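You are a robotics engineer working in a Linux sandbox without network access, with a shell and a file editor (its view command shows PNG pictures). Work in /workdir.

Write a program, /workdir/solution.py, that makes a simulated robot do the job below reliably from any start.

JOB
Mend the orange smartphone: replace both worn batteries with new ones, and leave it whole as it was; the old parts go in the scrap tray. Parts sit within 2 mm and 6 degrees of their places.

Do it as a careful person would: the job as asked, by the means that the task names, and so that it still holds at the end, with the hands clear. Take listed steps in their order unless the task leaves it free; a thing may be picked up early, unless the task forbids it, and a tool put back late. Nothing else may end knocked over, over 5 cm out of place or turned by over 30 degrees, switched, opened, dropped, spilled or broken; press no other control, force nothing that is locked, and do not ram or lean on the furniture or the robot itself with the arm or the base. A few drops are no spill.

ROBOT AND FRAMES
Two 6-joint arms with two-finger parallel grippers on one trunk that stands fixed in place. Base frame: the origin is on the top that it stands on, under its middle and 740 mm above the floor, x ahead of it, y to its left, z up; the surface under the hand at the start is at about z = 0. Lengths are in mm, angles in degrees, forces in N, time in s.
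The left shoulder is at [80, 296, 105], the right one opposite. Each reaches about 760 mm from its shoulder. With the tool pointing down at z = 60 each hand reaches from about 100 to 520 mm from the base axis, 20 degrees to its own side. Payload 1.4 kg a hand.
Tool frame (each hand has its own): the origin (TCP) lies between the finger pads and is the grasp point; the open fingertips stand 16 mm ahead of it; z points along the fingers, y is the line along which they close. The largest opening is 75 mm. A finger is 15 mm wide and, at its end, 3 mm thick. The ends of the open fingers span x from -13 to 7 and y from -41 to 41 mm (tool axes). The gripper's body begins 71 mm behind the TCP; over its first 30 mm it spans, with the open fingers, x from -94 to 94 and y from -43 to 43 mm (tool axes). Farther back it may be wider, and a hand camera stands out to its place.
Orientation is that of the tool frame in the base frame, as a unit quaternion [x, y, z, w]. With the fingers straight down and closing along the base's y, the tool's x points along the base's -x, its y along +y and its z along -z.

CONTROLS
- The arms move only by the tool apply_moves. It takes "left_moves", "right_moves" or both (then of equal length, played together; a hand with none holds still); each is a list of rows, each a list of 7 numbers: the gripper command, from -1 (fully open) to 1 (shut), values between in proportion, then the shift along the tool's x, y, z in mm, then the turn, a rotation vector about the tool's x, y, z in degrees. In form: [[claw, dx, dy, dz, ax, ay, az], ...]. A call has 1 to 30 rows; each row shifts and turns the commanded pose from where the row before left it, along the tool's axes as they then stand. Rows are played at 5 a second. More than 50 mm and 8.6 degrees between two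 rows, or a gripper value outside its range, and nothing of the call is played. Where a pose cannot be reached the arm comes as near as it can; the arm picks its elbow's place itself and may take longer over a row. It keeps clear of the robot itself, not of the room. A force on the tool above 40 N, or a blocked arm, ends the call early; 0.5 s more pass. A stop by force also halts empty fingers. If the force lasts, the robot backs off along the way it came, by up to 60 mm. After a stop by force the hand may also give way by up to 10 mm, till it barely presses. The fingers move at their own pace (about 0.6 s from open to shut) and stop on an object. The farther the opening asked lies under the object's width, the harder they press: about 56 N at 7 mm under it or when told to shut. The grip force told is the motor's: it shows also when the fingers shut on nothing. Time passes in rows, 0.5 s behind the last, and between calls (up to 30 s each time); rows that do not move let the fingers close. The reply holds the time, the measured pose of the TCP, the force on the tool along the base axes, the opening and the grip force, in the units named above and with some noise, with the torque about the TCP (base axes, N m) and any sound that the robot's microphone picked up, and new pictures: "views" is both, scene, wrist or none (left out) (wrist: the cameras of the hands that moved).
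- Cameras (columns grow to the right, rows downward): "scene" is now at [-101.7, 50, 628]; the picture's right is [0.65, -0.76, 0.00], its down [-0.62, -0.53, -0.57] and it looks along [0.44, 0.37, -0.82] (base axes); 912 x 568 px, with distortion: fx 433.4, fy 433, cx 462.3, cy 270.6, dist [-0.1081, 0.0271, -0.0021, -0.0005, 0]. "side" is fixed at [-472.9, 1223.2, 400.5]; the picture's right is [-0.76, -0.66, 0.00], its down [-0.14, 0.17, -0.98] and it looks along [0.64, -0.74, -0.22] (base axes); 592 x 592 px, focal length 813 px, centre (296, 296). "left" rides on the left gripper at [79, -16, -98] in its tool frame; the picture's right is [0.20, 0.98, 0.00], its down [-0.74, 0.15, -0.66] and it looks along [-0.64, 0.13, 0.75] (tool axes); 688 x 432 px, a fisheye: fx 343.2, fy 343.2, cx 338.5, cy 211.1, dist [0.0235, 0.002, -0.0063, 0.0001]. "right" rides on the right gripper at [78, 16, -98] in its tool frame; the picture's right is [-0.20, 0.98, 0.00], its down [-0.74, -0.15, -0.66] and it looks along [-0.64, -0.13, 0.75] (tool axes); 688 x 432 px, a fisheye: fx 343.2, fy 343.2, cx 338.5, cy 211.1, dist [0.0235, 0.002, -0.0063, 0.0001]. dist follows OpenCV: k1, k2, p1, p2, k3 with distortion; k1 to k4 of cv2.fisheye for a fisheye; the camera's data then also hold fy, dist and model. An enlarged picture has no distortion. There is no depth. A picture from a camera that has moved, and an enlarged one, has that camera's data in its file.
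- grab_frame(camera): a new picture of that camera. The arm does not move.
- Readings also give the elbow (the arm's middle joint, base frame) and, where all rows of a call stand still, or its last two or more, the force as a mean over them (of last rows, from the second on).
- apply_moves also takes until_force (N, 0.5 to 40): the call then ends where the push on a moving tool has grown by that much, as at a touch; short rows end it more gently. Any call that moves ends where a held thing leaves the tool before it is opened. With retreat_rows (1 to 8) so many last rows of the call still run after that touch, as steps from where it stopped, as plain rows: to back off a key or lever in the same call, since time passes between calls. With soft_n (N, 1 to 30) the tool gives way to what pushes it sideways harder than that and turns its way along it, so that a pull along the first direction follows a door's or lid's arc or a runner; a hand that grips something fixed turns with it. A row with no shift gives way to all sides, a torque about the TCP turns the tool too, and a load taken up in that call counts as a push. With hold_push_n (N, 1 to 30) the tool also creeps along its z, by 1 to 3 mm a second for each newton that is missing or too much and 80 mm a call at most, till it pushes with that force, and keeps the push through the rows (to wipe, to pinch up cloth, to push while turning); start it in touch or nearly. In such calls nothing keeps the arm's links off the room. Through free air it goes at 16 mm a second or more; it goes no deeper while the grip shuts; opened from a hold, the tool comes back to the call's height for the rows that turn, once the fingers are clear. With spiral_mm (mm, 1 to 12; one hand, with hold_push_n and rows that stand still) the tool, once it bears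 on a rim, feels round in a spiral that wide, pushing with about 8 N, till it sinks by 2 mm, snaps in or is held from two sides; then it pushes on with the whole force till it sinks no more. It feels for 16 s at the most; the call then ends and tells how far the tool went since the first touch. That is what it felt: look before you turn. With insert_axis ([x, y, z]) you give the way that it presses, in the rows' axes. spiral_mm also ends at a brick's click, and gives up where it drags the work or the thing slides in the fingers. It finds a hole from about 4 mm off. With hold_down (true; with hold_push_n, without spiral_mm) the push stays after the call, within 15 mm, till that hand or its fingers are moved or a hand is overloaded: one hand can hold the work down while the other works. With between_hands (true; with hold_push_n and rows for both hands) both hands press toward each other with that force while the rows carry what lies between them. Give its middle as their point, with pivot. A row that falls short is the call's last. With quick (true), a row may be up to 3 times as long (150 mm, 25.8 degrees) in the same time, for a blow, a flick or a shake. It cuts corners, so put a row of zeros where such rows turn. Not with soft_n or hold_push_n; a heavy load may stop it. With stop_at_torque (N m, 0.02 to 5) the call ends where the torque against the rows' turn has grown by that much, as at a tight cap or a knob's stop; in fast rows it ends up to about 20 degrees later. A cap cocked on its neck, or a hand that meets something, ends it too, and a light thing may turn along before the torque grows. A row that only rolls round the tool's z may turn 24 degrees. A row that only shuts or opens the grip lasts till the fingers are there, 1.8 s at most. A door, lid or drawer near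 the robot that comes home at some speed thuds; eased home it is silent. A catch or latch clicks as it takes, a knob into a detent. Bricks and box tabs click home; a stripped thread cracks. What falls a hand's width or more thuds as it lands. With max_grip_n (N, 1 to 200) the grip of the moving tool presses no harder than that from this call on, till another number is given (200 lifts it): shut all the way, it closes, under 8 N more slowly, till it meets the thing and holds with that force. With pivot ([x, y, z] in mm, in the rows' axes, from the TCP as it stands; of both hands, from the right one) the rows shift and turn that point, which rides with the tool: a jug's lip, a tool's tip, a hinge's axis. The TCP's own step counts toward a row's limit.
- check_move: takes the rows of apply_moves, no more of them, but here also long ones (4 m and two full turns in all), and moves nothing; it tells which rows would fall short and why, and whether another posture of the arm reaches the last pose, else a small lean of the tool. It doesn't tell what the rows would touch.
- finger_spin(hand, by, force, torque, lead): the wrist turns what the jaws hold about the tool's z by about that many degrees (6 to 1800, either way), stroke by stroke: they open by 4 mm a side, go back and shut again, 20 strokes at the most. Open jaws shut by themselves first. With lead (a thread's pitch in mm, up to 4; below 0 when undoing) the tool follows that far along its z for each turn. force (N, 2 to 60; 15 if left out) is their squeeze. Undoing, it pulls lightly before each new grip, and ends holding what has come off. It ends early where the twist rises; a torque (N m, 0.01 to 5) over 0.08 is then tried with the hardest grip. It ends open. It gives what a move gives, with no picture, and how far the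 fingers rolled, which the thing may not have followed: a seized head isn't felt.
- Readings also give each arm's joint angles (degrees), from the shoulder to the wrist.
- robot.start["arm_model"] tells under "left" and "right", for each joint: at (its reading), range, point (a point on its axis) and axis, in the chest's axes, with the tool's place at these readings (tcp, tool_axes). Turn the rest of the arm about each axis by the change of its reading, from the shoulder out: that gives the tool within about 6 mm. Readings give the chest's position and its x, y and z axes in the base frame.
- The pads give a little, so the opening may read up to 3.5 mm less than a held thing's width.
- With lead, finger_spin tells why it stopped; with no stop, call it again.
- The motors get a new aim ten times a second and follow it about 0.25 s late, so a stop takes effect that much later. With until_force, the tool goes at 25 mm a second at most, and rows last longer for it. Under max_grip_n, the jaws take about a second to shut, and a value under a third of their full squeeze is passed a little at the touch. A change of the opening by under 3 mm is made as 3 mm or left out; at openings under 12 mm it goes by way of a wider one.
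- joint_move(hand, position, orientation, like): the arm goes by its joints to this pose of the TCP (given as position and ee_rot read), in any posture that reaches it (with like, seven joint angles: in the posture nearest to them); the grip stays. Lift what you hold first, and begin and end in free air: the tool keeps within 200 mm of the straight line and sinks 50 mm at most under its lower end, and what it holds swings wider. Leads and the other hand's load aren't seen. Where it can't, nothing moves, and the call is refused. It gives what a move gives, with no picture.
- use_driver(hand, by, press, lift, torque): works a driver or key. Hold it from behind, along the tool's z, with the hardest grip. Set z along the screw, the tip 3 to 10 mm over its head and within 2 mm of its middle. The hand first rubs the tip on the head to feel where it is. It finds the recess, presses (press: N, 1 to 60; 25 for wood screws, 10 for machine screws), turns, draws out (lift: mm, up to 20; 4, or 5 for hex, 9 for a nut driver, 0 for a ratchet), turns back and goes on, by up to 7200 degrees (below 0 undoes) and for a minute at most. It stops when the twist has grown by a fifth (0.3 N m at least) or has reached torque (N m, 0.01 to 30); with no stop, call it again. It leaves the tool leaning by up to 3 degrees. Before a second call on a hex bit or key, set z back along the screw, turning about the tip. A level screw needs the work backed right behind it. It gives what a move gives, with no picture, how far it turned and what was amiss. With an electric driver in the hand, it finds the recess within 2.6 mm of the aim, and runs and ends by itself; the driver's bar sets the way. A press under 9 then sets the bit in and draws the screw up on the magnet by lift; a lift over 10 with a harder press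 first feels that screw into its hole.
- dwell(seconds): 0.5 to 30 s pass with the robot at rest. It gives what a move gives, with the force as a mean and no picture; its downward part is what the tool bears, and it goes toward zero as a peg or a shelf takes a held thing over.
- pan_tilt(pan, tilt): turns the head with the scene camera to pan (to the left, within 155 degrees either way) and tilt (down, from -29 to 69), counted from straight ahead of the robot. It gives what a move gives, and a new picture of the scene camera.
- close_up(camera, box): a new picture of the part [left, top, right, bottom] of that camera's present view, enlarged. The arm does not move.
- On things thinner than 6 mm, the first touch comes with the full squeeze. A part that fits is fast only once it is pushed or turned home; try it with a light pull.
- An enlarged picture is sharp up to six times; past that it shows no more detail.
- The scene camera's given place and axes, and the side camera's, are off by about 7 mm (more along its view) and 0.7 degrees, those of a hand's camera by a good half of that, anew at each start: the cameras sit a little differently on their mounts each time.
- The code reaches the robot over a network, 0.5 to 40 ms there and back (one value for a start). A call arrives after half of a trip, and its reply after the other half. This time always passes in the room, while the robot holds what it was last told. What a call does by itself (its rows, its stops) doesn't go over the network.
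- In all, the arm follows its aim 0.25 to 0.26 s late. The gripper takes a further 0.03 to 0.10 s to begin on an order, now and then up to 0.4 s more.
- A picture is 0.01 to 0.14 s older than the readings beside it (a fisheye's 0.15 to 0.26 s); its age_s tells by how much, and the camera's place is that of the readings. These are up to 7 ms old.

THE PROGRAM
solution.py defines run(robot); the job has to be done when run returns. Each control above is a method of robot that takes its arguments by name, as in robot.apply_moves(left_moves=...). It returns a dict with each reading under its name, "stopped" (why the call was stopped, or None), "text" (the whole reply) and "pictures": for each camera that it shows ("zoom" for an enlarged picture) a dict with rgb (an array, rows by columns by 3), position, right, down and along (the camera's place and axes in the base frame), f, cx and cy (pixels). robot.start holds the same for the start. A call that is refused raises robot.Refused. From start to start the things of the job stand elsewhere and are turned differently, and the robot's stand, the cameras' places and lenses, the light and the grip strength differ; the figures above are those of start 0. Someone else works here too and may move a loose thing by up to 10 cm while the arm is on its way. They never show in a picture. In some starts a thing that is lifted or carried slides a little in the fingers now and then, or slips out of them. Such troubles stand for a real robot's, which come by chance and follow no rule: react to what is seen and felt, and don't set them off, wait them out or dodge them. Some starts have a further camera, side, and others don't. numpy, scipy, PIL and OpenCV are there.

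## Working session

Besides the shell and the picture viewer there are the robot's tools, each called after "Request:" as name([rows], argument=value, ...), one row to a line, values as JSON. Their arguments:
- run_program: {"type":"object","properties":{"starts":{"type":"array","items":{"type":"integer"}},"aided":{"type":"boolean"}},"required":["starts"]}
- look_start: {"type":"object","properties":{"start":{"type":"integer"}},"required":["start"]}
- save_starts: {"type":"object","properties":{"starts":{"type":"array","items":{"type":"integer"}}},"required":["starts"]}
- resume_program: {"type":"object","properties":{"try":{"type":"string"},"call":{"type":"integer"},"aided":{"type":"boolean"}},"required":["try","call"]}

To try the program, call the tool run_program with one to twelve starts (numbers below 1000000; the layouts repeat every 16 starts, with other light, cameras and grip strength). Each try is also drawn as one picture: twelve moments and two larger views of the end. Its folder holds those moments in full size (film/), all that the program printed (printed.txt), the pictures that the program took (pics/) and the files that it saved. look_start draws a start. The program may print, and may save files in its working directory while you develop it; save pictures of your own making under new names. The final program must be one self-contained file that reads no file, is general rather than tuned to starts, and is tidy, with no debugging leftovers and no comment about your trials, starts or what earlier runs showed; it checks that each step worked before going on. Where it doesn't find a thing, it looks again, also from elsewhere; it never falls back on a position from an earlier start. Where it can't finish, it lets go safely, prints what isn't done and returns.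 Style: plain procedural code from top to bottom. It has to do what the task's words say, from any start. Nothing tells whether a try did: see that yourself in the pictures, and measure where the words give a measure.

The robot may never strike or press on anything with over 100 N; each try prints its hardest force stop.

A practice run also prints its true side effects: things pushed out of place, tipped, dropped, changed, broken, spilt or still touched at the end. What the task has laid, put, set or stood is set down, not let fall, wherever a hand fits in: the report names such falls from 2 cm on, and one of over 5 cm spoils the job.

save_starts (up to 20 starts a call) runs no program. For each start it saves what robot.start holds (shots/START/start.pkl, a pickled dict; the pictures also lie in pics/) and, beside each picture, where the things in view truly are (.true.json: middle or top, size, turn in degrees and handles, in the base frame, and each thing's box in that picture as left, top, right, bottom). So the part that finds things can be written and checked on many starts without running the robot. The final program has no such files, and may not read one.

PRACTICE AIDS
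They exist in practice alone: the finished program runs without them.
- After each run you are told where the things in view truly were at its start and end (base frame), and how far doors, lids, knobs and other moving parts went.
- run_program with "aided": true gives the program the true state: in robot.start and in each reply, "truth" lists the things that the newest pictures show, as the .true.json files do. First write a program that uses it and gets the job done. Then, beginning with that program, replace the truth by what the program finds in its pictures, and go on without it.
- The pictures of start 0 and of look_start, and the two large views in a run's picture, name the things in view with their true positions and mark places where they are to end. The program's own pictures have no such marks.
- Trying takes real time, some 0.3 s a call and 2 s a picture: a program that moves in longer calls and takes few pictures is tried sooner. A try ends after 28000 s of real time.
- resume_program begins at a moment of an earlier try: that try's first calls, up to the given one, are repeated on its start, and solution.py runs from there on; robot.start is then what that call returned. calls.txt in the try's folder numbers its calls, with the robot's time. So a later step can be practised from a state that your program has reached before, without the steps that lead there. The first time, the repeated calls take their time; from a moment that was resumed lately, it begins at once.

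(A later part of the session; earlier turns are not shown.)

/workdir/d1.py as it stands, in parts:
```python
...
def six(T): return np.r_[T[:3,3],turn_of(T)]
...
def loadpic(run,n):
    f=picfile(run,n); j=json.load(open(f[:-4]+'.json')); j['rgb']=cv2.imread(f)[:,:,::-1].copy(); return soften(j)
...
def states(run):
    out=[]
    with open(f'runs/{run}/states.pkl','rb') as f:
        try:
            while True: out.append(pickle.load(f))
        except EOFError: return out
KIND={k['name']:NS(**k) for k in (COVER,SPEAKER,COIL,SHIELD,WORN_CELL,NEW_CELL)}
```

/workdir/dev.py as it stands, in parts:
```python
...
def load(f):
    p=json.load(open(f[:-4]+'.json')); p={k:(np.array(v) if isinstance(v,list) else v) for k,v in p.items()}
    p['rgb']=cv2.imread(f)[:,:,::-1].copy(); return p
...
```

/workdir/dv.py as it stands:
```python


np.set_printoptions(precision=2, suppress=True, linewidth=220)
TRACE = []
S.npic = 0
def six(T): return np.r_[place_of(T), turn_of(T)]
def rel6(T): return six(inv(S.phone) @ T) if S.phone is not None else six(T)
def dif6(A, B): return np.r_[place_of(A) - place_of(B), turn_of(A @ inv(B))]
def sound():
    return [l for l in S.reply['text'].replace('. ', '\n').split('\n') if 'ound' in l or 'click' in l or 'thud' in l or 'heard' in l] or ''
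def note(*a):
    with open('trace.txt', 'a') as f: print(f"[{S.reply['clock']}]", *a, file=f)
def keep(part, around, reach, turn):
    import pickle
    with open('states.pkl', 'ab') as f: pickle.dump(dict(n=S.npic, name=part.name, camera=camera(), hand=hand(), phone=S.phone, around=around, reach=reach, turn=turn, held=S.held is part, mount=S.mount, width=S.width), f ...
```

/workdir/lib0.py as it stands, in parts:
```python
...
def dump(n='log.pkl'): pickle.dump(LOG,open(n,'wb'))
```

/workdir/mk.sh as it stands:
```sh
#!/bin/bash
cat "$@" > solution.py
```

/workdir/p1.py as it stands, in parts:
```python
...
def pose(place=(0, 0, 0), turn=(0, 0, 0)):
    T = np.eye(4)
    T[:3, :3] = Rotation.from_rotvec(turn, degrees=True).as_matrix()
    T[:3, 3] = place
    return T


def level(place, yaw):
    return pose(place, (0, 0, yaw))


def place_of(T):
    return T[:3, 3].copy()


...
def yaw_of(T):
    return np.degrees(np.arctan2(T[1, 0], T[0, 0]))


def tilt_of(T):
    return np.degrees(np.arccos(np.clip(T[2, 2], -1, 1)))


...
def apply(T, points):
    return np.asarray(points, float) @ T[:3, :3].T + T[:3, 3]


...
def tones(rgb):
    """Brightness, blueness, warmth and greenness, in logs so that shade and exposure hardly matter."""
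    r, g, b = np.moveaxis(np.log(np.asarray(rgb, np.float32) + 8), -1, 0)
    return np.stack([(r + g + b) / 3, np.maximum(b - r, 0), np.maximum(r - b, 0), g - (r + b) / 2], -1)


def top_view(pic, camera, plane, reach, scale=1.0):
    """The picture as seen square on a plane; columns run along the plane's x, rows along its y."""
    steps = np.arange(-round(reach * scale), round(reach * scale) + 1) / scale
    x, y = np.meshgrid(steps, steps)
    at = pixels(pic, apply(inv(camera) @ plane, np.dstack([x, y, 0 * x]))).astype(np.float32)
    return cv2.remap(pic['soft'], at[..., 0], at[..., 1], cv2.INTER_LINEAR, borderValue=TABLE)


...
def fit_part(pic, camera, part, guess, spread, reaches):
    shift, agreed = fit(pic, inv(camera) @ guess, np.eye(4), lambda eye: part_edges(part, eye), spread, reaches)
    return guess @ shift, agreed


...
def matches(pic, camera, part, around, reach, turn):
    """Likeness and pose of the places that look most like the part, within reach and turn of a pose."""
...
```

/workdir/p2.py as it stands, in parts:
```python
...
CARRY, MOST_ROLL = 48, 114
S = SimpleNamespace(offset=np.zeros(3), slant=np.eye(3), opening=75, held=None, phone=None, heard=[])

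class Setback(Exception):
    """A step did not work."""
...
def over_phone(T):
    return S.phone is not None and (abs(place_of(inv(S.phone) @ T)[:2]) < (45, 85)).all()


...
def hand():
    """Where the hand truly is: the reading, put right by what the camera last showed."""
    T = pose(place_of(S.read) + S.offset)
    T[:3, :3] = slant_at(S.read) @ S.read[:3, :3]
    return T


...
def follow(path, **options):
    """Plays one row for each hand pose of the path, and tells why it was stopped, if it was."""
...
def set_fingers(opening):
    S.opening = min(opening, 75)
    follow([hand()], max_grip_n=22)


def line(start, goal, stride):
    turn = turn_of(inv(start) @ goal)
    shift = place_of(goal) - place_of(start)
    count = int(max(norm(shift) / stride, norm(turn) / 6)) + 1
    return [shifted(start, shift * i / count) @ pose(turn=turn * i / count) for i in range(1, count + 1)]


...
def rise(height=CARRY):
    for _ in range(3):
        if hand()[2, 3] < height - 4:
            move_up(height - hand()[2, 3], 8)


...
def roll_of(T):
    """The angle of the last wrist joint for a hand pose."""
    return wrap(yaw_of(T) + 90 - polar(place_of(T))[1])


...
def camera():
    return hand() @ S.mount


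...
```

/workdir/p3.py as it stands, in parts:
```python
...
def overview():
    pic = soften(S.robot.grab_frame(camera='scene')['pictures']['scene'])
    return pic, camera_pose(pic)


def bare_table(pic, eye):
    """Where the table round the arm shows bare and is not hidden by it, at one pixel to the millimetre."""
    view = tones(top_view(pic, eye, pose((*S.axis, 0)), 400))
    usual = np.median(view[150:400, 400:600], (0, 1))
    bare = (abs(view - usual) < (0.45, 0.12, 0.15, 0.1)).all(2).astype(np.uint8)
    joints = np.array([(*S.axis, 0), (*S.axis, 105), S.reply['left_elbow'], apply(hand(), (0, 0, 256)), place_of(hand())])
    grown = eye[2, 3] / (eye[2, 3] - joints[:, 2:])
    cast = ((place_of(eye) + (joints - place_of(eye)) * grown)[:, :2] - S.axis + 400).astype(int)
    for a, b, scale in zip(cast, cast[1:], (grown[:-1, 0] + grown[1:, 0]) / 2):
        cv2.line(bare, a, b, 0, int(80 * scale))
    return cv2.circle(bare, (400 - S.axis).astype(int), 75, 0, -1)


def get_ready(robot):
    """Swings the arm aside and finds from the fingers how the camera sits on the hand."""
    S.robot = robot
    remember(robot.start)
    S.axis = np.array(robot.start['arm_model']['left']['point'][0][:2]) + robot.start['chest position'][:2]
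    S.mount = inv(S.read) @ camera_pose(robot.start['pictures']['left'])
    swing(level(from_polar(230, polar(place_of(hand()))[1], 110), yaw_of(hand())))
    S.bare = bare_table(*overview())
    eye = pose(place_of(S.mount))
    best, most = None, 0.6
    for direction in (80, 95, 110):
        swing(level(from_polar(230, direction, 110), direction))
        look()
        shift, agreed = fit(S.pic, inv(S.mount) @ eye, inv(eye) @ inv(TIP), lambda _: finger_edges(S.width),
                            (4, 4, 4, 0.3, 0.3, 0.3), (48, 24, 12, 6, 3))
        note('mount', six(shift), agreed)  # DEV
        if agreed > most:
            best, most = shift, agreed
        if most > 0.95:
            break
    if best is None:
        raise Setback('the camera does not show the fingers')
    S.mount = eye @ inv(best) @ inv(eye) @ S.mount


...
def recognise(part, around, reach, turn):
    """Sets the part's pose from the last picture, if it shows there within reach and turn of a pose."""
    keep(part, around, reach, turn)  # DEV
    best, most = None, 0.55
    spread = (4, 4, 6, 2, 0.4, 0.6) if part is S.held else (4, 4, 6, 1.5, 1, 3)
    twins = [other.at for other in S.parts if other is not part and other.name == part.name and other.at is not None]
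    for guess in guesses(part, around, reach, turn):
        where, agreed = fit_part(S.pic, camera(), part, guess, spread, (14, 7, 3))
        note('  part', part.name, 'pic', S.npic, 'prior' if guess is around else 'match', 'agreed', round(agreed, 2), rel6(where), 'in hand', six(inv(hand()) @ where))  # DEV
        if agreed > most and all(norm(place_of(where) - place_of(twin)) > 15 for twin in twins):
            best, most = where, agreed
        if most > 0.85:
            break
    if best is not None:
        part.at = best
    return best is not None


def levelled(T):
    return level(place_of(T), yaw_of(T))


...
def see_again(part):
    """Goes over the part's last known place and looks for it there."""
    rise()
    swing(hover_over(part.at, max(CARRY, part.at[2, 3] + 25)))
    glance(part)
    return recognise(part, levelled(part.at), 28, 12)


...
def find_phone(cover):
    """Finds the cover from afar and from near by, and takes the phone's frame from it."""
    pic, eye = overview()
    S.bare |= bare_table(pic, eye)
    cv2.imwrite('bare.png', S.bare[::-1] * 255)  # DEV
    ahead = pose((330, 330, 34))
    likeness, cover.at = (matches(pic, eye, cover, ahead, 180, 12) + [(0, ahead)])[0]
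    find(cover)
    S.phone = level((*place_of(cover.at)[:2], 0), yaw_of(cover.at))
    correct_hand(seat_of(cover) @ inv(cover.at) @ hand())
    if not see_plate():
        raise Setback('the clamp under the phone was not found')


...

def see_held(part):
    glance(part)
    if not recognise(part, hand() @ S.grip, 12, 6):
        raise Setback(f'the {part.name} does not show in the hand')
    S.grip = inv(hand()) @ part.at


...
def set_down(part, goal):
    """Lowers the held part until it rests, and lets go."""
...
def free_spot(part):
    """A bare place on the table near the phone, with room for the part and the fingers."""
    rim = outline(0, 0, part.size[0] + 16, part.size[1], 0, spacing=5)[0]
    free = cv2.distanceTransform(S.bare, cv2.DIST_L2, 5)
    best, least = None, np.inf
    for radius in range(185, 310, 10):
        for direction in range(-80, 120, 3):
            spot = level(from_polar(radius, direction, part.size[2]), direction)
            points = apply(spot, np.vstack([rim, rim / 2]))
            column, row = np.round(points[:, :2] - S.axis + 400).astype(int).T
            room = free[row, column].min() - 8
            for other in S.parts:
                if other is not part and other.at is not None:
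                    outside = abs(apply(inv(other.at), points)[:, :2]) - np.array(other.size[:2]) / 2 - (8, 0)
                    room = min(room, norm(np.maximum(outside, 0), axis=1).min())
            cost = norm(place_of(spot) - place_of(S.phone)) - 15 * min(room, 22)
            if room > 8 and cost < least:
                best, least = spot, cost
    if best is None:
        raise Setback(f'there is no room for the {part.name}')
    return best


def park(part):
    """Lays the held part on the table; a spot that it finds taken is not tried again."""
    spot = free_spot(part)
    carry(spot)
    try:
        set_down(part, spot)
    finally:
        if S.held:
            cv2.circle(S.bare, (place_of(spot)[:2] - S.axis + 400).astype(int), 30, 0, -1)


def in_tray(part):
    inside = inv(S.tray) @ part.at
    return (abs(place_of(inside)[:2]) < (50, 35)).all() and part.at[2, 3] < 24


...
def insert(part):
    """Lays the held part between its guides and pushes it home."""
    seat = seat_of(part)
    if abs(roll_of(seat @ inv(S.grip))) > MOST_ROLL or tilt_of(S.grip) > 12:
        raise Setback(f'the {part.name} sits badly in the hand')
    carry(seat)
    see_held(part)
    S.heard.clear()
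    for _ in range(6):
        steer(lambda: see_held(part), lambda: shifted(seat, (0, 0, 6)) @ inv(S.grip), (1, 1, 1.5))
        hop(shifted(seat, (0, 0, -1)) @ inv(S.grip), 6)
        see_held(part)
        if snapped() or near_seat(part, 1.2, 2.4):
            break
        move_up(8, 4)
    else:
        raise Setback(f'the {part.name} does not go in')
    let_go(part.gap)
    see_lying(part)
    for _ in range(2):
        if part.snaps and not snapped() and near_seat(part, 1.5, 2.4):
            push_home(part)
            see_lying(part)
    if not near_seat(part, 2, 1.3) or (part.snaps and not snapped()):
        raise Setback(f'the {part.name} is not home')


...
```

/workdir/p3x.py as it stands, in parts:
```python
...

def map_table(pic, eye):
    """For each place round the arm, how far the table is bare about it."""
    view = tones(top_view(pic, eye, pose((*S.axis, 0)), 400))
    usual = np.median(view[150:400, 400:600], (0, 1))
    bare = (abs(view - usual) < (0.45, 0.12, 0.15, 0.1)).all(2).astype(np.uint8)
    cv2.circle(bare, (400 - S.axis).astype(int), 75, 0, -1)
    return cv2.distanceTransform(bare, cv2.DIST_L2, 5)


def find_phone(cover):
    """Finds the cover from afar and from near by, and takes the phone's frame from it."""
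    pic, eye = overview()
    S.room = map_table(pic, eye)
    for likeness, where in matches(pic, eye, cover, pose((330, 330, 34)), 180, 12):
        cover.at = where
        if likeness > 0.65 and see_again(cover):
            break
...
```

```bash
cd /workdir && cat t22.py && cat d1.py && python t22.py 021_start11 58 61 62 66 90 104
```

```text
from d1 import *
import sys
run=sys.argv[1]; ns=[int(a) for a in sys.argv[2:]]
sts={s['n']:s for s in states(run)}
ims=[]
for n in ns:
    st=sts[n]; part=KIND[st['name']]; pic=loadpic(run,n); h=150
    T,a=fit_part(pic,st['camera'],part,st['around'],(4,4,6,1.5,1.5,3),(14,7,3))
    c=np.clip(np.round(pixels(pic,apply(inv(st['camera'])@T,[0,0,0]))).astype(int),h,pic['rgb'].shape[0]-h)
    im=cv2.resize(pic['rgb'][c[1]-h:c[1]+h,c[0]-h:c[0]+h],None,fx=2,fy=2,interpolation=cv2.INTER_CUBIC)
    im=(255*(im/255.)**0.7).astype(np.uint8)
    f,g,mm,_=fit.dbg
    for u,r in zip(f[g],mm): cv2.circle(im,tuple(np.round((u-c+h+.5)*2-.5).astype(int)),2,(0,255,0) if abs(r)<1.2 else (255,0,255),-1)
    for u in f[~g]: cv2.circle(im,tuple(np.round((u-c+h+.5)*2-.5).astype(int)),1,(255,0,0),-1)
    cv2.putText(im,f"{n} {a:.2f}",(5,20),0,.6,(255,255,0),2)
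    ims.append(im)
mont(ims,3)
from p1 import *
import pickle
np.set_printoptions(precision=2,suppress=True,linewidth=200)
NS=SimpleNamespace
def six(T): return np.r_[T[:3,3],turn_of(T)]
def readpose(r): return pose(r['left_position'],Rotation.from_quat(r['left_ee_rot']).as_rotvec(degrees=True))
def draw(pic,im=None):
    im=pic['rgb'].copy() if im is None else im; f,g,m,_=fit.dbg
    for u,r in zip(f[g],m): cv2.circle(im,tuple(np.round(u).astype(int)),1,(0,255,0) if abs(r)<1.2 else (255,0,255),-1)
    return im
def mont(ims,nc,W=None,out='tmp/a.png'):
    ims=[cv2.resize(i,(W,W),interpolation=cv2.INTER_AREA) if W else i for i in ims]
    while len(ims)%nc: ims.append(np.zeros_like(ims[0]))
    cv2.imwrite(out,np.vstack([np.hstack(ims[i:i+nc]) for i in range(0,len(ims),nc)])[:,:,::-1].astype(np.uint8))
def crop(pic,T,im,h=150):
    c=pixels(pic,apply(T,[0,0,0])); return cv2.getRectSubPix(im,(2*h,2*h),(round(c[0])+.5,round(c[1])+.5))
def bundle(views,par,free,model,rounds=(5,3,3)):
    """views: dict(pic,T); model(par,view,eye)-> edges"""
    for reach in rounds:
        obs=[]
        for v in views:
            eye=inv(v['T'])[:3,3]; obs.append((eye,)+find_edges(v['pic'],v['T'],model(par,v,eye),reach))
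        for it in range(5):
            nf=len(free); HS=np.zeros((nf,nf)); gS=np.zeros(nf); keep=[]; allr=[]
            for v,(eye,f,n,ok) in zip(views,obs):
                def res(P,T): return np.sum((pixels(v['pic'],apply(T,P))-f[ok])*n[ok],1)
                P=model(par,v,eye)[ok,:3]; r=res(P,v['T']); allr.append(r)
                A=np.array([(res(model({**par,k:par[k]+1e-4},v,eye)[ok,:3],v['T'])-r)/1e-4 for k in free]).T
                B=np.array([(res(P,v['T']@pose(e[:3],e[3:]))-r)/1e-3 for e in 1e-3*np.eye(6)]).T
                w=1/(1+(r/max(.6,reach*.5**it))**2)**2
                Hb=inv(B.T@(B*w[:,None])+1e-2*np.eye(6)); C=A.T@(B*w[:,None]); gb=B.T@(w*r)
                HS+=A.T@(A*w[:,None])-C@Hb@C.T; gS+=A.T@(w*r)-C@Hb@gb; keep.append((Hb,C,gb))
            d=-np.linalg.solve(HS+1e-2*np.eye(nf),gS)
            for k,x in zip(free,d): par[k]+=x
            for v,(Hb,C,gb) in zip(views,keep):
                e=-Hb@(gb+C.T@d); v['T']=v['T']@pose(e[:3],e[3:])
    r=np.concatenate(allr); sd=np.sqrt(np.diag(inv(HS+1e-2*np.eye(nf))))*.5
    print(' '.join(f'{k}={par[k]:.2f}({s:.2f})' for k,s in zip(free,sd)),'| med',np.median(abs(r)).round(2),'inl',np.mean(abs(r)<1).round(2))
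import glob, json
def picfile(run,n):
    return sorted(glob.glob(f'runs/{run}/pics/*_zoom.png'))[n-1]
def loadpic(run,n):
    f=picfile(run,n); j=json.load(open(f[:-4]+'.json')); j['rgb']=cv2.imread(f)[:,:,::-1].copy(); return soften(j)
def show(items,nc=4,W=450):
    ims=[]
    for run,n in items:
        im=cv2.resize(loadpic(run,n)['rgb'],(W,W),interpolation=cv2.INTER_AREA); cv2.putText(im,f'{run[-7:]}:{n}',(5,20),0,.6,(255,0,255),2); ims.append(im)
    mont(ims,nc)
def states(run):
    out=[]
    with open(f'runs/{run}/states.pkl','rb') as f:
        try:
            while True: out.append(pickle.load(f))
        except EOFError: return out
KIND={k['name']:NS(**k) for k in (COVER,SPEAKER,COIL,SHIELD,WORN_CELL,NEW_CELL)}
```

View /workdir/tmp/a.png

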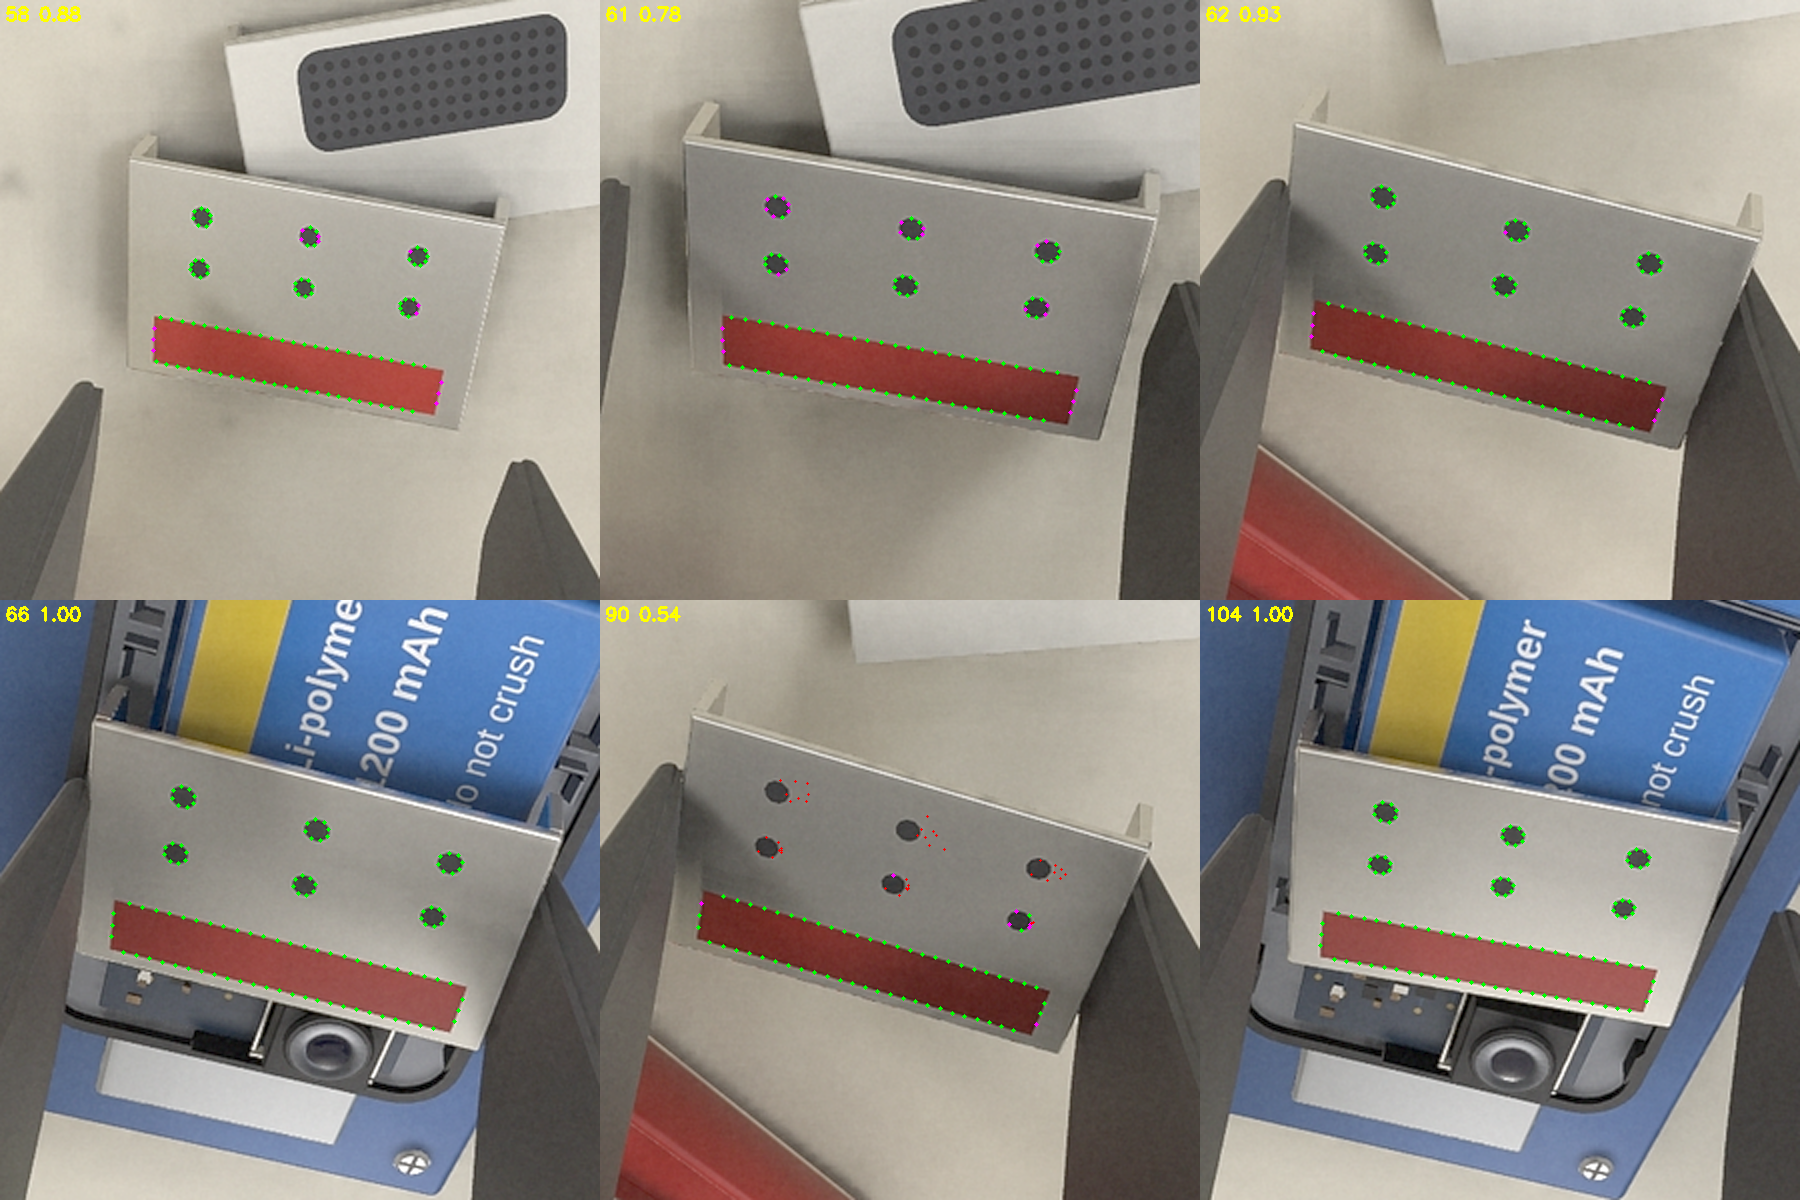

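```bash
cd /workdir && nproc && cat > t30.py <<'EOF'
from d1 import *
import sys, os
from multiprocessing import Pool
def job(run):
    out=[]
    for st in states(run):
        part=KIND[st['name']]; pic=loadpic(run,st['n'])
        sp=(4,4,6,2,.4,.6) if st['held'] else (4,4,6,1.5,1,3)
        T,a=fit_part(pic,st['camera'],part,st['around'],sp,(14,7,3))
        if a<0.55:
            for _,g in matches(pic,st['camera'],part,st['around'],st['reach'],st['turn'])[:1]:
                T2,a2=fit_part(pic,st['camera'],part,g,sp,(14,7,3))
                if a2>a: T,a=T2,a2
        W,b=fit_part(pic,st['camera'],part,T,(6,6,10,12,12,8),(20,10,5,3))
        out.append((run,st['n'],st['name'],st['held'],a,b,six(inv(T)@W)))
    return out
if __name__=='__main__':
    runs=[r for r in sorted(os.listdir('runs')) if r[:3] in sys.argv[1:]]
    with Pool(4) as p: res=sum(p.map(job,runs),[])
    pickle.dump(res,open('tmp/t30.pkl','wb'))
EOF
time OMP_NUM_THREADS=1 python t30.py 020 021; grep -h DOWN runs/02[01]_*/trace.txt | awk '{ if ($3=="worn") printf "w%.1f ",$6; else printf "%.1f ",$5}'; grep -h -B8 "SLIP" runs/021_start4/trace.txt | cut -c1-150
```

```text
2
1.1 1.1 0.7 2.0 w-0.1 w-0.7 2.4 2.5 5.2 3.8 w0.5 w-0.4 4.8 2.3 1.0 10.3 w-0.4 w2.2 1.9 1.8 2.7 3.3 w0.1 w0.7 1.7 4.5 5.1 2.8 w2.5 w2.2 2.4 3.9 3.2 4.8 w1.7 w0.7 1.6 1.0 0.3 3.0 w-2.0 w1.0 2.3 2.1 5.8 3.4 w1.8 w1.0 2.1 4.7 4.6 1.5 w0.1 w-0.6 0.5 0.7 0.8 9.5 w-0.5 w0.9 8.4 1.9 2.2 5.3 3.2 w-0.4 w0.0 4.4 0.9 1.2 5.0 w-0.4 w-0.5 [287.5]  steer 0 [ 0.02 -0.35 -1.23 -0.1   0.01  0.17]
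[289.9] move 9 {'until_force': 8} None F [0.5, 0.0, 0.7] w 52.5 hand [-72.44 209.62  16.34   0.28  -0.21  22.21] err [-0.2   0.1   0.17 -0.09 -0.03  0
[290.9]   part new battery pic 52 prior agreed 1.0 [-72.54 209.86  18.95   0.37  -0.12  22.08] in hand [ 0.01  0.28  2.61  0.11  0.07 -0.13]
[290.9]  steer 1 [-0.01 -0.28  0.39 -0.11 -0.07  0.13]
[292.8] move 1 {'max_grip_n': 22} None F [0.1, -0.3, 0.8] w 39.2 hand [-73.1  209.28  15.74   0.2   -0.29  22.21] err [-0.67 -0.32 -0.6  -0.07 -0.1   
[292.8] GRIPPED new battery [-72.54 209.86  18.95   0.37  -0.12  22.08] seat (0, 7, 29) grip [ 0.01  0.28  2.61  0.11  0.07 -0.13] 39.2
[295.1] move 9 {} None F [-0.2, 0.5, -0.6] w 39.2 hand [-74.18 207.35  27.64  -0.13   0.19  22.05] err [-1.12 -1.91 -4.1  -0.41  0.42 -0.16] 
[296.2] move 3 {} None F [-0.6, -0.9, -1.1] w 40.0 hand [-73.89 207.85  47.94  -0.13   0.19  22.21] err [ 0.3   0.5  -0.06  0.    0.    0.16] 
[297.2] SLIP clock: 297.2
real	0m36.151s
user	1m9.640s
sys	0m1.345s
```

```bash
cd /workdir && cat > t31.py <<'EOF'
import pickle, numpy as np
np.set_printoptions(precision=2,suppress=True,linewidth=200)
res=pickle.load(open('tmp/t30.pkl','rb'))
for name in sorted({r[2] for r in res}):
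    R=[r for r in res if r[2]==name]
    a=np.array([r[4] for r in R]); b=np.array([r[5] for r in R]); d=np.array([r[6] for r in R])
    print(name,len(R),'a pct',np.percentile(a,[1,5,25,50]),'gain pct',np.percentile(b-a,[50,90,99]),'|d| 90%',np.percentile(abs(d),90,axis=0))
print()
for r in res:
    if r[5]-r[4]>0.04 and not (r[0]=='021_start11' and r[2]=='shield' and r[1]%4): print(r[0],r[1],r[2],r[3],round(r[4],2),round(r[5],2),r[6])
EOF
python t31.py | head -90
```

```text
coil 212 a pct [0.09 0.69 0.8  0.84] gain pct [0.   0.01 0.03] |d| 90% [0.13 1.31 1.46 3.27 1.24 0.73]
cover 291 a pct [0.15 0.56 0.98 0.99] gain pct [0.   0.   0.41] |d| 90% [0.01 0.03 0.06 0.05 0.33 0.01]
new battery 257 a pct [0.59 0.86 0.93 0.96] gain pct [0.   0.01 0.06] |d| 90% [0.07 0.92 0.87 1.24 2.3  0.15]
shield 298 a pct [0.14 0.72 1.   1.  ] gain pct [0.   0.22 0.32] |d| 90% [0.11 0.68 0.89 0.74 6.22 4.77]
speaker 191 a pct [0.27 1.   1.   1.  ] gain pct [0.   0.   0.11] |d| 90% [0.05 0.15 0.2  0.43 0.72 0.44]
worn battery 150 a pct [0.09 0.89 0.92 0.92] gain pct [0.   0.02 0.05] |d| 90% [0.08 0.37 0.52 0.54 1.11 0.41]

020_start1 68 new battery True 0.89 0.95 [ 0.    0.06 -0.09 -0.02  0.36  0.08]
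020_start1 74 new battery True 0.8 0.86 [ 0.08 -0.89  0.87 -1.16 -2.35 -0.08]
020_start2 47 new battery True 0.91 0.96 [-0.01 -0.16  0.11 -0.26 -0.6  -0.05]
020_start4 21 shield False 0.45 1.0 [  0.27   7.25 -10.27   4.26  -0.45  -0.51]
020_start4 32 worn battery False 0.09 0.35 [  1.08 -20.67  32.88 -37.55 -23.74   8.96]
020_start4 91 shield False 0.68 1.0 [ 0.18 -3.8   5.64 -3.01  1.13  1.  ]
020_start4 102 shield False 0.69 1.0 [ 0.19 -3.91  5.89 -3.21  1.06  0.93]
020_start4 104 shield False 0.22 0.52 [  0.99  -1.33   7.18 -18.62   4.99   4.54]
020_start4 112 shield False 0.87 1.0 [ 0.09 -1.08  1.51 -0.78  0.61  0.5 ]
020_start4 114 shield False 0.67 1.0 [ 0.1   3.72 -5.71  3.2  -0.9  -0.7 ]
020_start4 127 shield False 0.6 1.0 [ 0.24  4.7  -7.1   3.94 -0.87 -0.69]
020_start4 137 coil False 0.07 0.13 [ -5.87   7.15 -18.7   69.23   7.11  14.14]
020_start4 145 speaker False 0.06 0.37 [-1.64 -4.15  0.13  1.88  0.36 -1.24]
020_start4 146 speaker False 0.3 0.39 [ -1.28  -6.37   1.11 -36.04   1.86   1.72]
020_start4 147 speaker False 0.33 0.67 [ -0.05   3.02  -5.62 -23.72   0.45   0.11]
020_start4 157 cover False 0.05 0.09 [ -6.8   -0.18  -5.05  -3.68 -31.45  -8.13]
020_start4 171 cover False 0.15 0.23 [  0.97  -5.6   -6.59  -0.36 -11.9   -0.59]
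020_start4 182 cover False 0.48 0.97 [ -0.82  -3.93   5.06  -2.55 -16.7    0.31]
020_start4 183 cover False 0.17 0.23 [ -0.26  -7.17   2.61   5.81 -20.24  -0.13]
020_start4 193 cover False 0.57 0.96 [-0.24 -1.06  1.92 -1.31 -7.03  0.26]
020_start4 194 cover False 0.15 0.23 [ 0.85 -5.43 -6.41 -0.16 -9.55 -0.65]
020_start4 203 cover False 0.32 0.99 [-0.3  -7.02 21.11 -0.31 -0.79 -0.01]
020_start4 204 cover False 0.55 0.95 [ -0.45  -0.46   4.09  -0.45 -12.13   0.12]
020_start4 205 cover False 0.16 0.23 [  0.7   -6.22  -3.68   2.1  -15.15  -0.46]
020_start4 206 cover True 0.81 0.98 [-0.02 -0.47  0.34 -0.05 -1.22 -0.01]
020_start4 214 cover False 0.32 0.99 [-0.58 -7.69 23.69  0.52 -0.96 -0.03]
020_start4 215 cover False 0.69 0.97 [-0.04 -0.7   1.23 -0.81 -3.89  0.17]
020_start4 216 cover False 0.15 0.23 [  0.94  -5.51  -6.8   -0.69 -10.41  -0.66]
020_start4 226 cover False 0.34 0.39 [-0.11 -8.21 -0.07  7.33 -1.45 -1.23]
020_start4 228 cover False 0.15 0.24 [  0.81  -5.7   -4.91   1.05 -12.4   -0.63]
020_start6 91 coil True 0.72 0.77 [ 0.05 -0.22  0.33 -0.23 -0.96 -0.76]
020_start8 59 new battery True 0.81 0.86 [ 0.03 -0.49  0.37 -0.58 -1.31 -0.05]
020_start9 44 new battery False 0.9 0.99 [ 0.04 -0.92  0.92 -1.04 -2.27  0.05]
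021_start11 60 shield False 0.74 1.0 [-0.03 -1.13  1.85 -1.36  9.54  6.64]
021_start11 64 shield True 0.76 1.0 [-0.1  -0.59  0.86 -0.71  6.86  5.34]
021_start11 68 shield True 0.78 1.0 [-0.1  -0.54  0.8  -0.68  6.28  4.85]
021_start11 72 shield True 0.79 1.0 [-0.11 -0.47  0.69 -0.63  5.68  4.39]
021_start11 76 shield True 0.82 1.0 [-0.12 -0.4   0.58 -0.47  4.95  3.84]
021_start11 80 shield True 0.88 1.0 [-0.19 -0.    0.02 -0.05  4.02  3.11]
021_start11 84 shield False 0.74 1.0 [-0.06 -1.4   2.27 -1.57  9.22  6.38]
021_start11 88 shield False 0.72 1.0 [-0.03 -1.38  2.05 -1.51  9.6   7.38]
021_start11 92 shield True 0.75 1.0 [-0.11 -0.79  1.04 -0.84  7.71  6.68]
021_start11 96 shield True 0.76 1.0 [-0.1  -0.74  0.97 -0.76  7.11  6.08]
021_start11 100 shield True 0.77 1.0 [-0.11 -0.54  0.73 -0.57  6.31  5.31]
021_start2 33 worn battery False 0.92 0.96 [ 0.   -0.06  0.11 -0.16  0.16  0.05]
021_start2 36 worn battery False 0.9 0.95 [-0.01 -0.03  0.03 -0.39  0.23  0.08]
021_start2 43 worn battery False 0.91 0.95 [-0.01  0.01 -0.03 -0.43  0.31  0.05]
021_start2 64 new battery True 0.9 0.95 [-0.01 -0.11  0.04 -0.14 -0.45  0.01]
```

```bash
cd /workdir && python - <<'EOF'
s=open('p3.py').read()
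def rep(a,b,cnt=1):
    global s
    assert s.count(a)>=1,a
    s=s.replace(a,b)
old=s[s.index("def bare_table(pic, eye):"):s.index("def get_ready(robot):")]
rep(old,'''def map_table(pic, eye):
    """Notes where the table round the arm shows bare, at one pixel to the millimetre; what the arm hides stays as noted."""
    view = tones(top_view(pic, eye, pose((*S.axis, 0)), 400))
    usual = np.median(view[150:400, 400:600], (0, 1))
    bare = (abs(view - usual) < (0.45, 0.12, 0.15, 0.1)).all(2).astype(np.uint8)
    joints = np.array([(*S.axis, 0), (*S.axis, 105), S.reply['left_elbow'], apply(hand(), (0, 0, 256)), place_of(hand())])
    grown = eye[2, 3] / (eye[2, 3] - joints[:, 2:])
    cast = ((place_of(eye) + (joints - place_of(eye)) * grown)[:, :2] - S.axis + 400).astype(int)
    hidden = cv2.circle(np.zeros_like(bare), (400 - S.axis).astype(int), 75, 1, -1)
    for a, b, scale in zip(cast, cast[1:], (grown[:-1, 0] + grown[1:, 0]) / 2):
        cv2.line(hidden, a, b, 1, int(90 * scale))
    S.bare = np.where(hidden, S.bare, bare).astype(np.uint8)
    cv2.imwrite(f'bare{S.npic}.png', S.bare[::-1] * 255)  # DEV


''')
rep("    S.bare = bare_table(*overview())\n","    map_table(*overview())\n")
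rep("    S.bare |= bare_table(pic, eye)\n    cv2.imwrite('bare.png', S.bare[::-1] * 255)  # DEV\n","    map_table(pic, eye)\n")
rep("""        where, agreed = fit_part(S.pic, camera(), part, guess, spread, (14, 7, 3))
""","""        where, agreed = fit_part(S.pic, camera(), part, guess, spread, (14, 7, 3))
        if agreed < 0.88:
            askew, better = fit_part(S.pic, camera(), part, where, (6, 6, 10, 12, 12, 8), (20, 10, 5, 3))
            if better > max(agreed + 0.1, 0.65):
                note('  askew', round(agreed, 2), round(better, 2))  # DEV
                where, agreed = askew, better
""")
rep('''def levelled(T):
    return level(place_of(T), yaw_of(T))
''','''def lies_flat(part):
    return tilt_of(part.at) < 5


def expected(part):
    return level(place_of(part.at), yaw_of(part.at)) if lies_flat(part) else part.at
''')
rep("levelled(part.at)","expected(part)")
rep("""            if room > 8 and cost < least:""","""            if room > 8 and cost < least and all(norm(place_of(spot) - taken) > 50 for taken in S.taken):""")
old=s[s.index("def park(part):"):s.index("def in_tray(part):")]
rep(old,'''def park(part):
    """Lays the held part on the table; a spot that it finds taken is not tried again."""
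    map_table(*overview())
    spot = free_spot(part)
    carry(spot)
    S.taken.append(place_of(spot))
    set_down(part, spot)
    if not lies_flat(part):
        raise Setback(f'the {part.name} lies on something')
    S.taken.pop()


''')
rep("""    if abs(roll_of(seat @ inv(S.grip))) > MOST_ROLL or tilt_of(S.grip) > 12:
""","""    if abs(roll_of(seat @ inv(S.grip))) > MOST_ROLL or tilt_of(S.grip) > 12 or abs(S.grip[2, 0]) > 0.06:
""")
rep("""    rise()
    see_held(part)


def carry""","""    rise()
    drop_test(part)  # DEV
    see_held(part)


def carry""")
open('p3.py','w').write(s)
s=open('p2.py').read()
rep("held=None, phone=None, heard=[])","held=None, phone=None, heard=[], bare=0, taken=[])")
open('p2.py','w').write(s)
open('dv.py','a').write('''DROPS = set()
DROP_TEST = 0
def drop_test(part):
    key = (id(part), over_phone(part.at))
    if DROP_TEST and key not in DROPS and over_phone(part.at):
        DROPS.add(key)
        rng = np.random.default_rng(int(S.reply['clock'] * 10))
        follow(line(hand(), hand() @ pose((*rng.uniform(-DROP_TEST, DROP_TEST, 2), 0)), 10))
        note('DROPTEST', part.name)
        held, S.held = S.held, None
        set_fingers(part.size[0] + 5)
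        S.held = held
        set_fingers(0)
''')
EOF
sed -i 's/^DROP_TEST = .*/DROP_TEST = 6/' dv.py; ./mk.sh p1.py p2.py dv.py p3.py && python -c "import ast;ast.parse(open('solution.py').read())"
```

```text
(no output)
```

Request:
run_program(starts=[12,13,11])

```text
start 12: the program ran to its end; ended at 665 s after 506 calls; force stops 0; side effects: none; picture: runs/022_start12/film.png
truly, at the start (base frame, mm): blue battery middle [359.0, 515.0, 14.0], turned -79.0 degrees; blue battery middle [280.0, 500.0, 14.0], turned -79.0 degrees; phone cover middle [319.0, 348.0, 29.0], turned -90.0 degrees; scrap tray top [349.0, 163.0, 4.0], turned -90.0 degrees; power bank cover middle [404.0, -188.0, 10.0], turned -90.0 degrees; black work mat middle [354.0, -188.0, 2.0], turned -90.0 degrees; orange phone leaflet middle [568.0, 331.0, 133.0], turned -95.0 degrees; scrap tray middle [349.0, 163.0, 11.0], turned -90.0 degrees; power bank case middle [312.0, -188.0, 10.0], turned -90.0 degrees; power bank leaflet middle [583.0, -188.0, 133.0], turned -90.0 degrees; green parts mat middle [320.0, 507.0, 5.0], turned -79.0 degrees; charge display middle [389.0, -8.0, 14.0], turned -90.0 degrees; small parts mat middle [349.0, -8.0, 5.0], turned -90.0 degrees; charger board middle [315.0, -8.0, 14.0], turned -90.0 degrees
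truly, at the end (base frame, mm): blue battery middle [319.0, 355.0, 26.0], turned -90.0 degrees; blue battery middle [319.0, 321.0, 26.0], turned -90.0 degrees; phone cover middle [319.0, 348.0, 29.0], turned -90.0 degrees; worn battery middle [376.0, 164.0, 8.0], turned -179.0 degrees; worn battery middle [328.0, 160.0, 8.0], turned -180.0 degrees; scrap tray top [349.0, 163.0, 4.0], turned -90.0 degrees; power bank cover middle [404.0, -188.0, 10.0], turned -90.0 degrees; black work mat middle [354.0, -188.0, 2.0], turned -90.0 degrees; power bank case middle [312.0, -188.0, 10.0], turned -90.0 degrees; green parts mat middle [320.0, 507.0, 5.0], turned -79.0 degrees; power bank leaflet middle [583.0, -188.0, 133.0], turned -90.0 degrees; scrap tray middle [349.0, 163.0, 11.0], turned -90.0 degrees; orange phone leaflet middle [568.0, 331.0, 133.0], turned -95.0 degrees; charge display middle [389.0, -8.0, 14.0], turned -90.0 degrees; small parts mat middle [349.0, -8.0, 5.0], turned -90.0 degrees; charger board middle [315.0, -8.0, 14.0], turned -90.0 degrees

start 13: the program ran to its end; ended at 94 s after 58 calls; force stops 6, the hardest at 54 N; side effects: rp leaflet is still touched; picture: runs/022_start13/film.png
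truly, at the start (base frame, mm): blue battery middle [303.0, 540.0, 14.0], turned -69.0 degrees; blue battery middle [228.0, 511.0, 14.0], turned -69.0 degrees; phone cover middle [269.0, 348.0, 29.0], turned -90.0 degrees; scrap tray top [299.0, 163.0, 4.0], turned -90.0 degrees; orange phone leaflet middle [512.0, 407.0, 133.0], turned -83.0 degrees; power bank cover middle [354.0, -188.0, 10.0], turned -90.0 degrees; power bank leaflet middle [533.0, -188.0, 133.0], turned -90.0 degrees; black work mat middle [304.0, -188.0, 2.0], turned -90.0 degrees; scrap tray middle [299.0, 163.0, 11.0], turned -90.0 degrees; power bank case middle [262.0, -188.0, 10.0], turned -90.0 degrees; green parts mat middle [266.0, 526.0, 5.0], turned -69.0 degrees; charge display middle [339.0, -8.0, 14.0], turned -90.0 degrees; small parts mat middle [299.0, -8.0, 5.0], turned -90.0 degrees; charger board middle [265.0, -8.0, 14.0], turned -90.0 degrees
truly, at the end (base frame, mm): blue battery middle [303.0, 540.0, 14.0], turned -69.0 degrees; blue battery middle [228.0, 511.0, 14.0], turned -69.0 degrees; connector shield middle [269.0, 375.0, 26.0], turned -90.0 degrees; charging coil middle [269.0, 337.0, 26.0], turned -90.0 degrees; speaker module middle [269.0, 301.0, 26.0], turned -90.0 degrees; phone cover middle [317.0, 357.0, 20.0], turned -81.0 degrees; worn battery middle [269.0, 355.0, 26.0], turned -90.0 degrees; worn battery middle [269.0, 322.0, 26.0], turned -90.0 degrees; scrap tray top [299.0, 163.0, 4.0], turned -90.0 degrees; orange phone leaflet middle [573.0, 446.0, 133.0], turned -90.0 degrees; power bank cover middle [354.0, -188.0, 10.0], turned -90.0 degrees; power bank leaflet middle [533.0, -188.0, 133.0], turned -90.0 degrees; black work mat middle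 [304.0, -188.0, 2.0], turned -90.0 degrees; power bank case middle [262.0, -188.0, 10.0], turned -90.0 degrees; scrap tray middle [299.0, 163.0, 11.0], turned -90.0 degrees; charge display middle [339.0, -8.0, 14.0], turned -90.0 degrees
Stopped: the arm was stopped on its way. Not done: park the cover, park the speaker, park the coil, park the shield, scrap the worn battery, scrap the worn battery, insert the new battery, insert the new battery, insert the shield, insert the coil, insert the speaker, insert the cover

start 11: the program ran to its end; ended at 683 s after 547 calls; force stops 0; side effects: none; picture: runs/022_start11/film.png
truly, at the start (base frame, mm): blue battery middle [295.0, 556.0, 14.0], turned -64.0 degrees; blue battery middle [223.0, 521.0, 14.0], turned -64.0 degrees; phone cover middle [369.0, 348.0, 29.0], turned -90.0 degrees; scrap tray top [399.0, 163.0, 4.0], turned -90.0 degrees; black work mat middle [404.0, -188.0, 2.0], turned -90.0 degrees; power bank cover middle [454.0, -188.0, 10.0], turned -90.0 degrees; power bank case middle [362.0, -188.0, 10.0], turned -90.0 degrees; scrap tray middle [399.0, 163.0, 11.0], turned -90.0 degrees; orange phone leaflet middle [598.0, 277.0, 133.0], turned -87.0 degrees; power bank leaflet middle [633.0, -188.0, 133.0], turned -90.0 degrees; green parts mat middle [259.0, 539.0, 5.0], turned -64.0 degrees; charge display middle [439.0, -8.0, 14.0], turned -90.0 degrees; charger board middle [365.0, -8.0, 14.0], turned -90.0 degrees; small parts mat middle [399.0, -8.0, 5.0], turned -90.0 degrees
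truly, at the end (base frame, mm): blue battery middle [369.0, 355.0, 26.0], turned -90.0 degrees; blue battery middle [369.0, 321.0, 26.0], turned -90.0 degrees; phone cover middle [369.0, 348.0, 29.0], turned -90.0 degrees; worn battery middle [423.0, 161.0, 8.0], turned 179.0 degrees; worn battery middle [378.0, 162.0, 8.0], turned -178.0 degrees; scrap tray top [399.0, 163.0, 4.0], turned -90.0 degrees; black work mat middle [404.0, -188.0, 2.0], turned -90.0 degrees; power bank cover middle [454.0, -188.0, 10.0], turned -90.0 degrees; power bank case middle [362.0, -188.0, 10.0], turned -90.0 degrees; scrap tray middle [399.0, 163.0, 11.0], turned -90.0 degrees; orange phone leaflet middle [598.0, 277.0, 133.0], turned -87.0 degrees; green parts mat middle [259.0, 539.0, 5.0], turned -64.0 degrees; power bank leaflet middle [633.0, -188.0, 133.0], turned -90.0 degrees; charge display middle [439.0, -8.0, 14.0], turned -90.0 degrees; charger board middle [365.0, -8.0, 14.0], turned -90.0 degrees; small parts mat middle [399.0, -8.0, 5.0], turned -90.0 degrees
```

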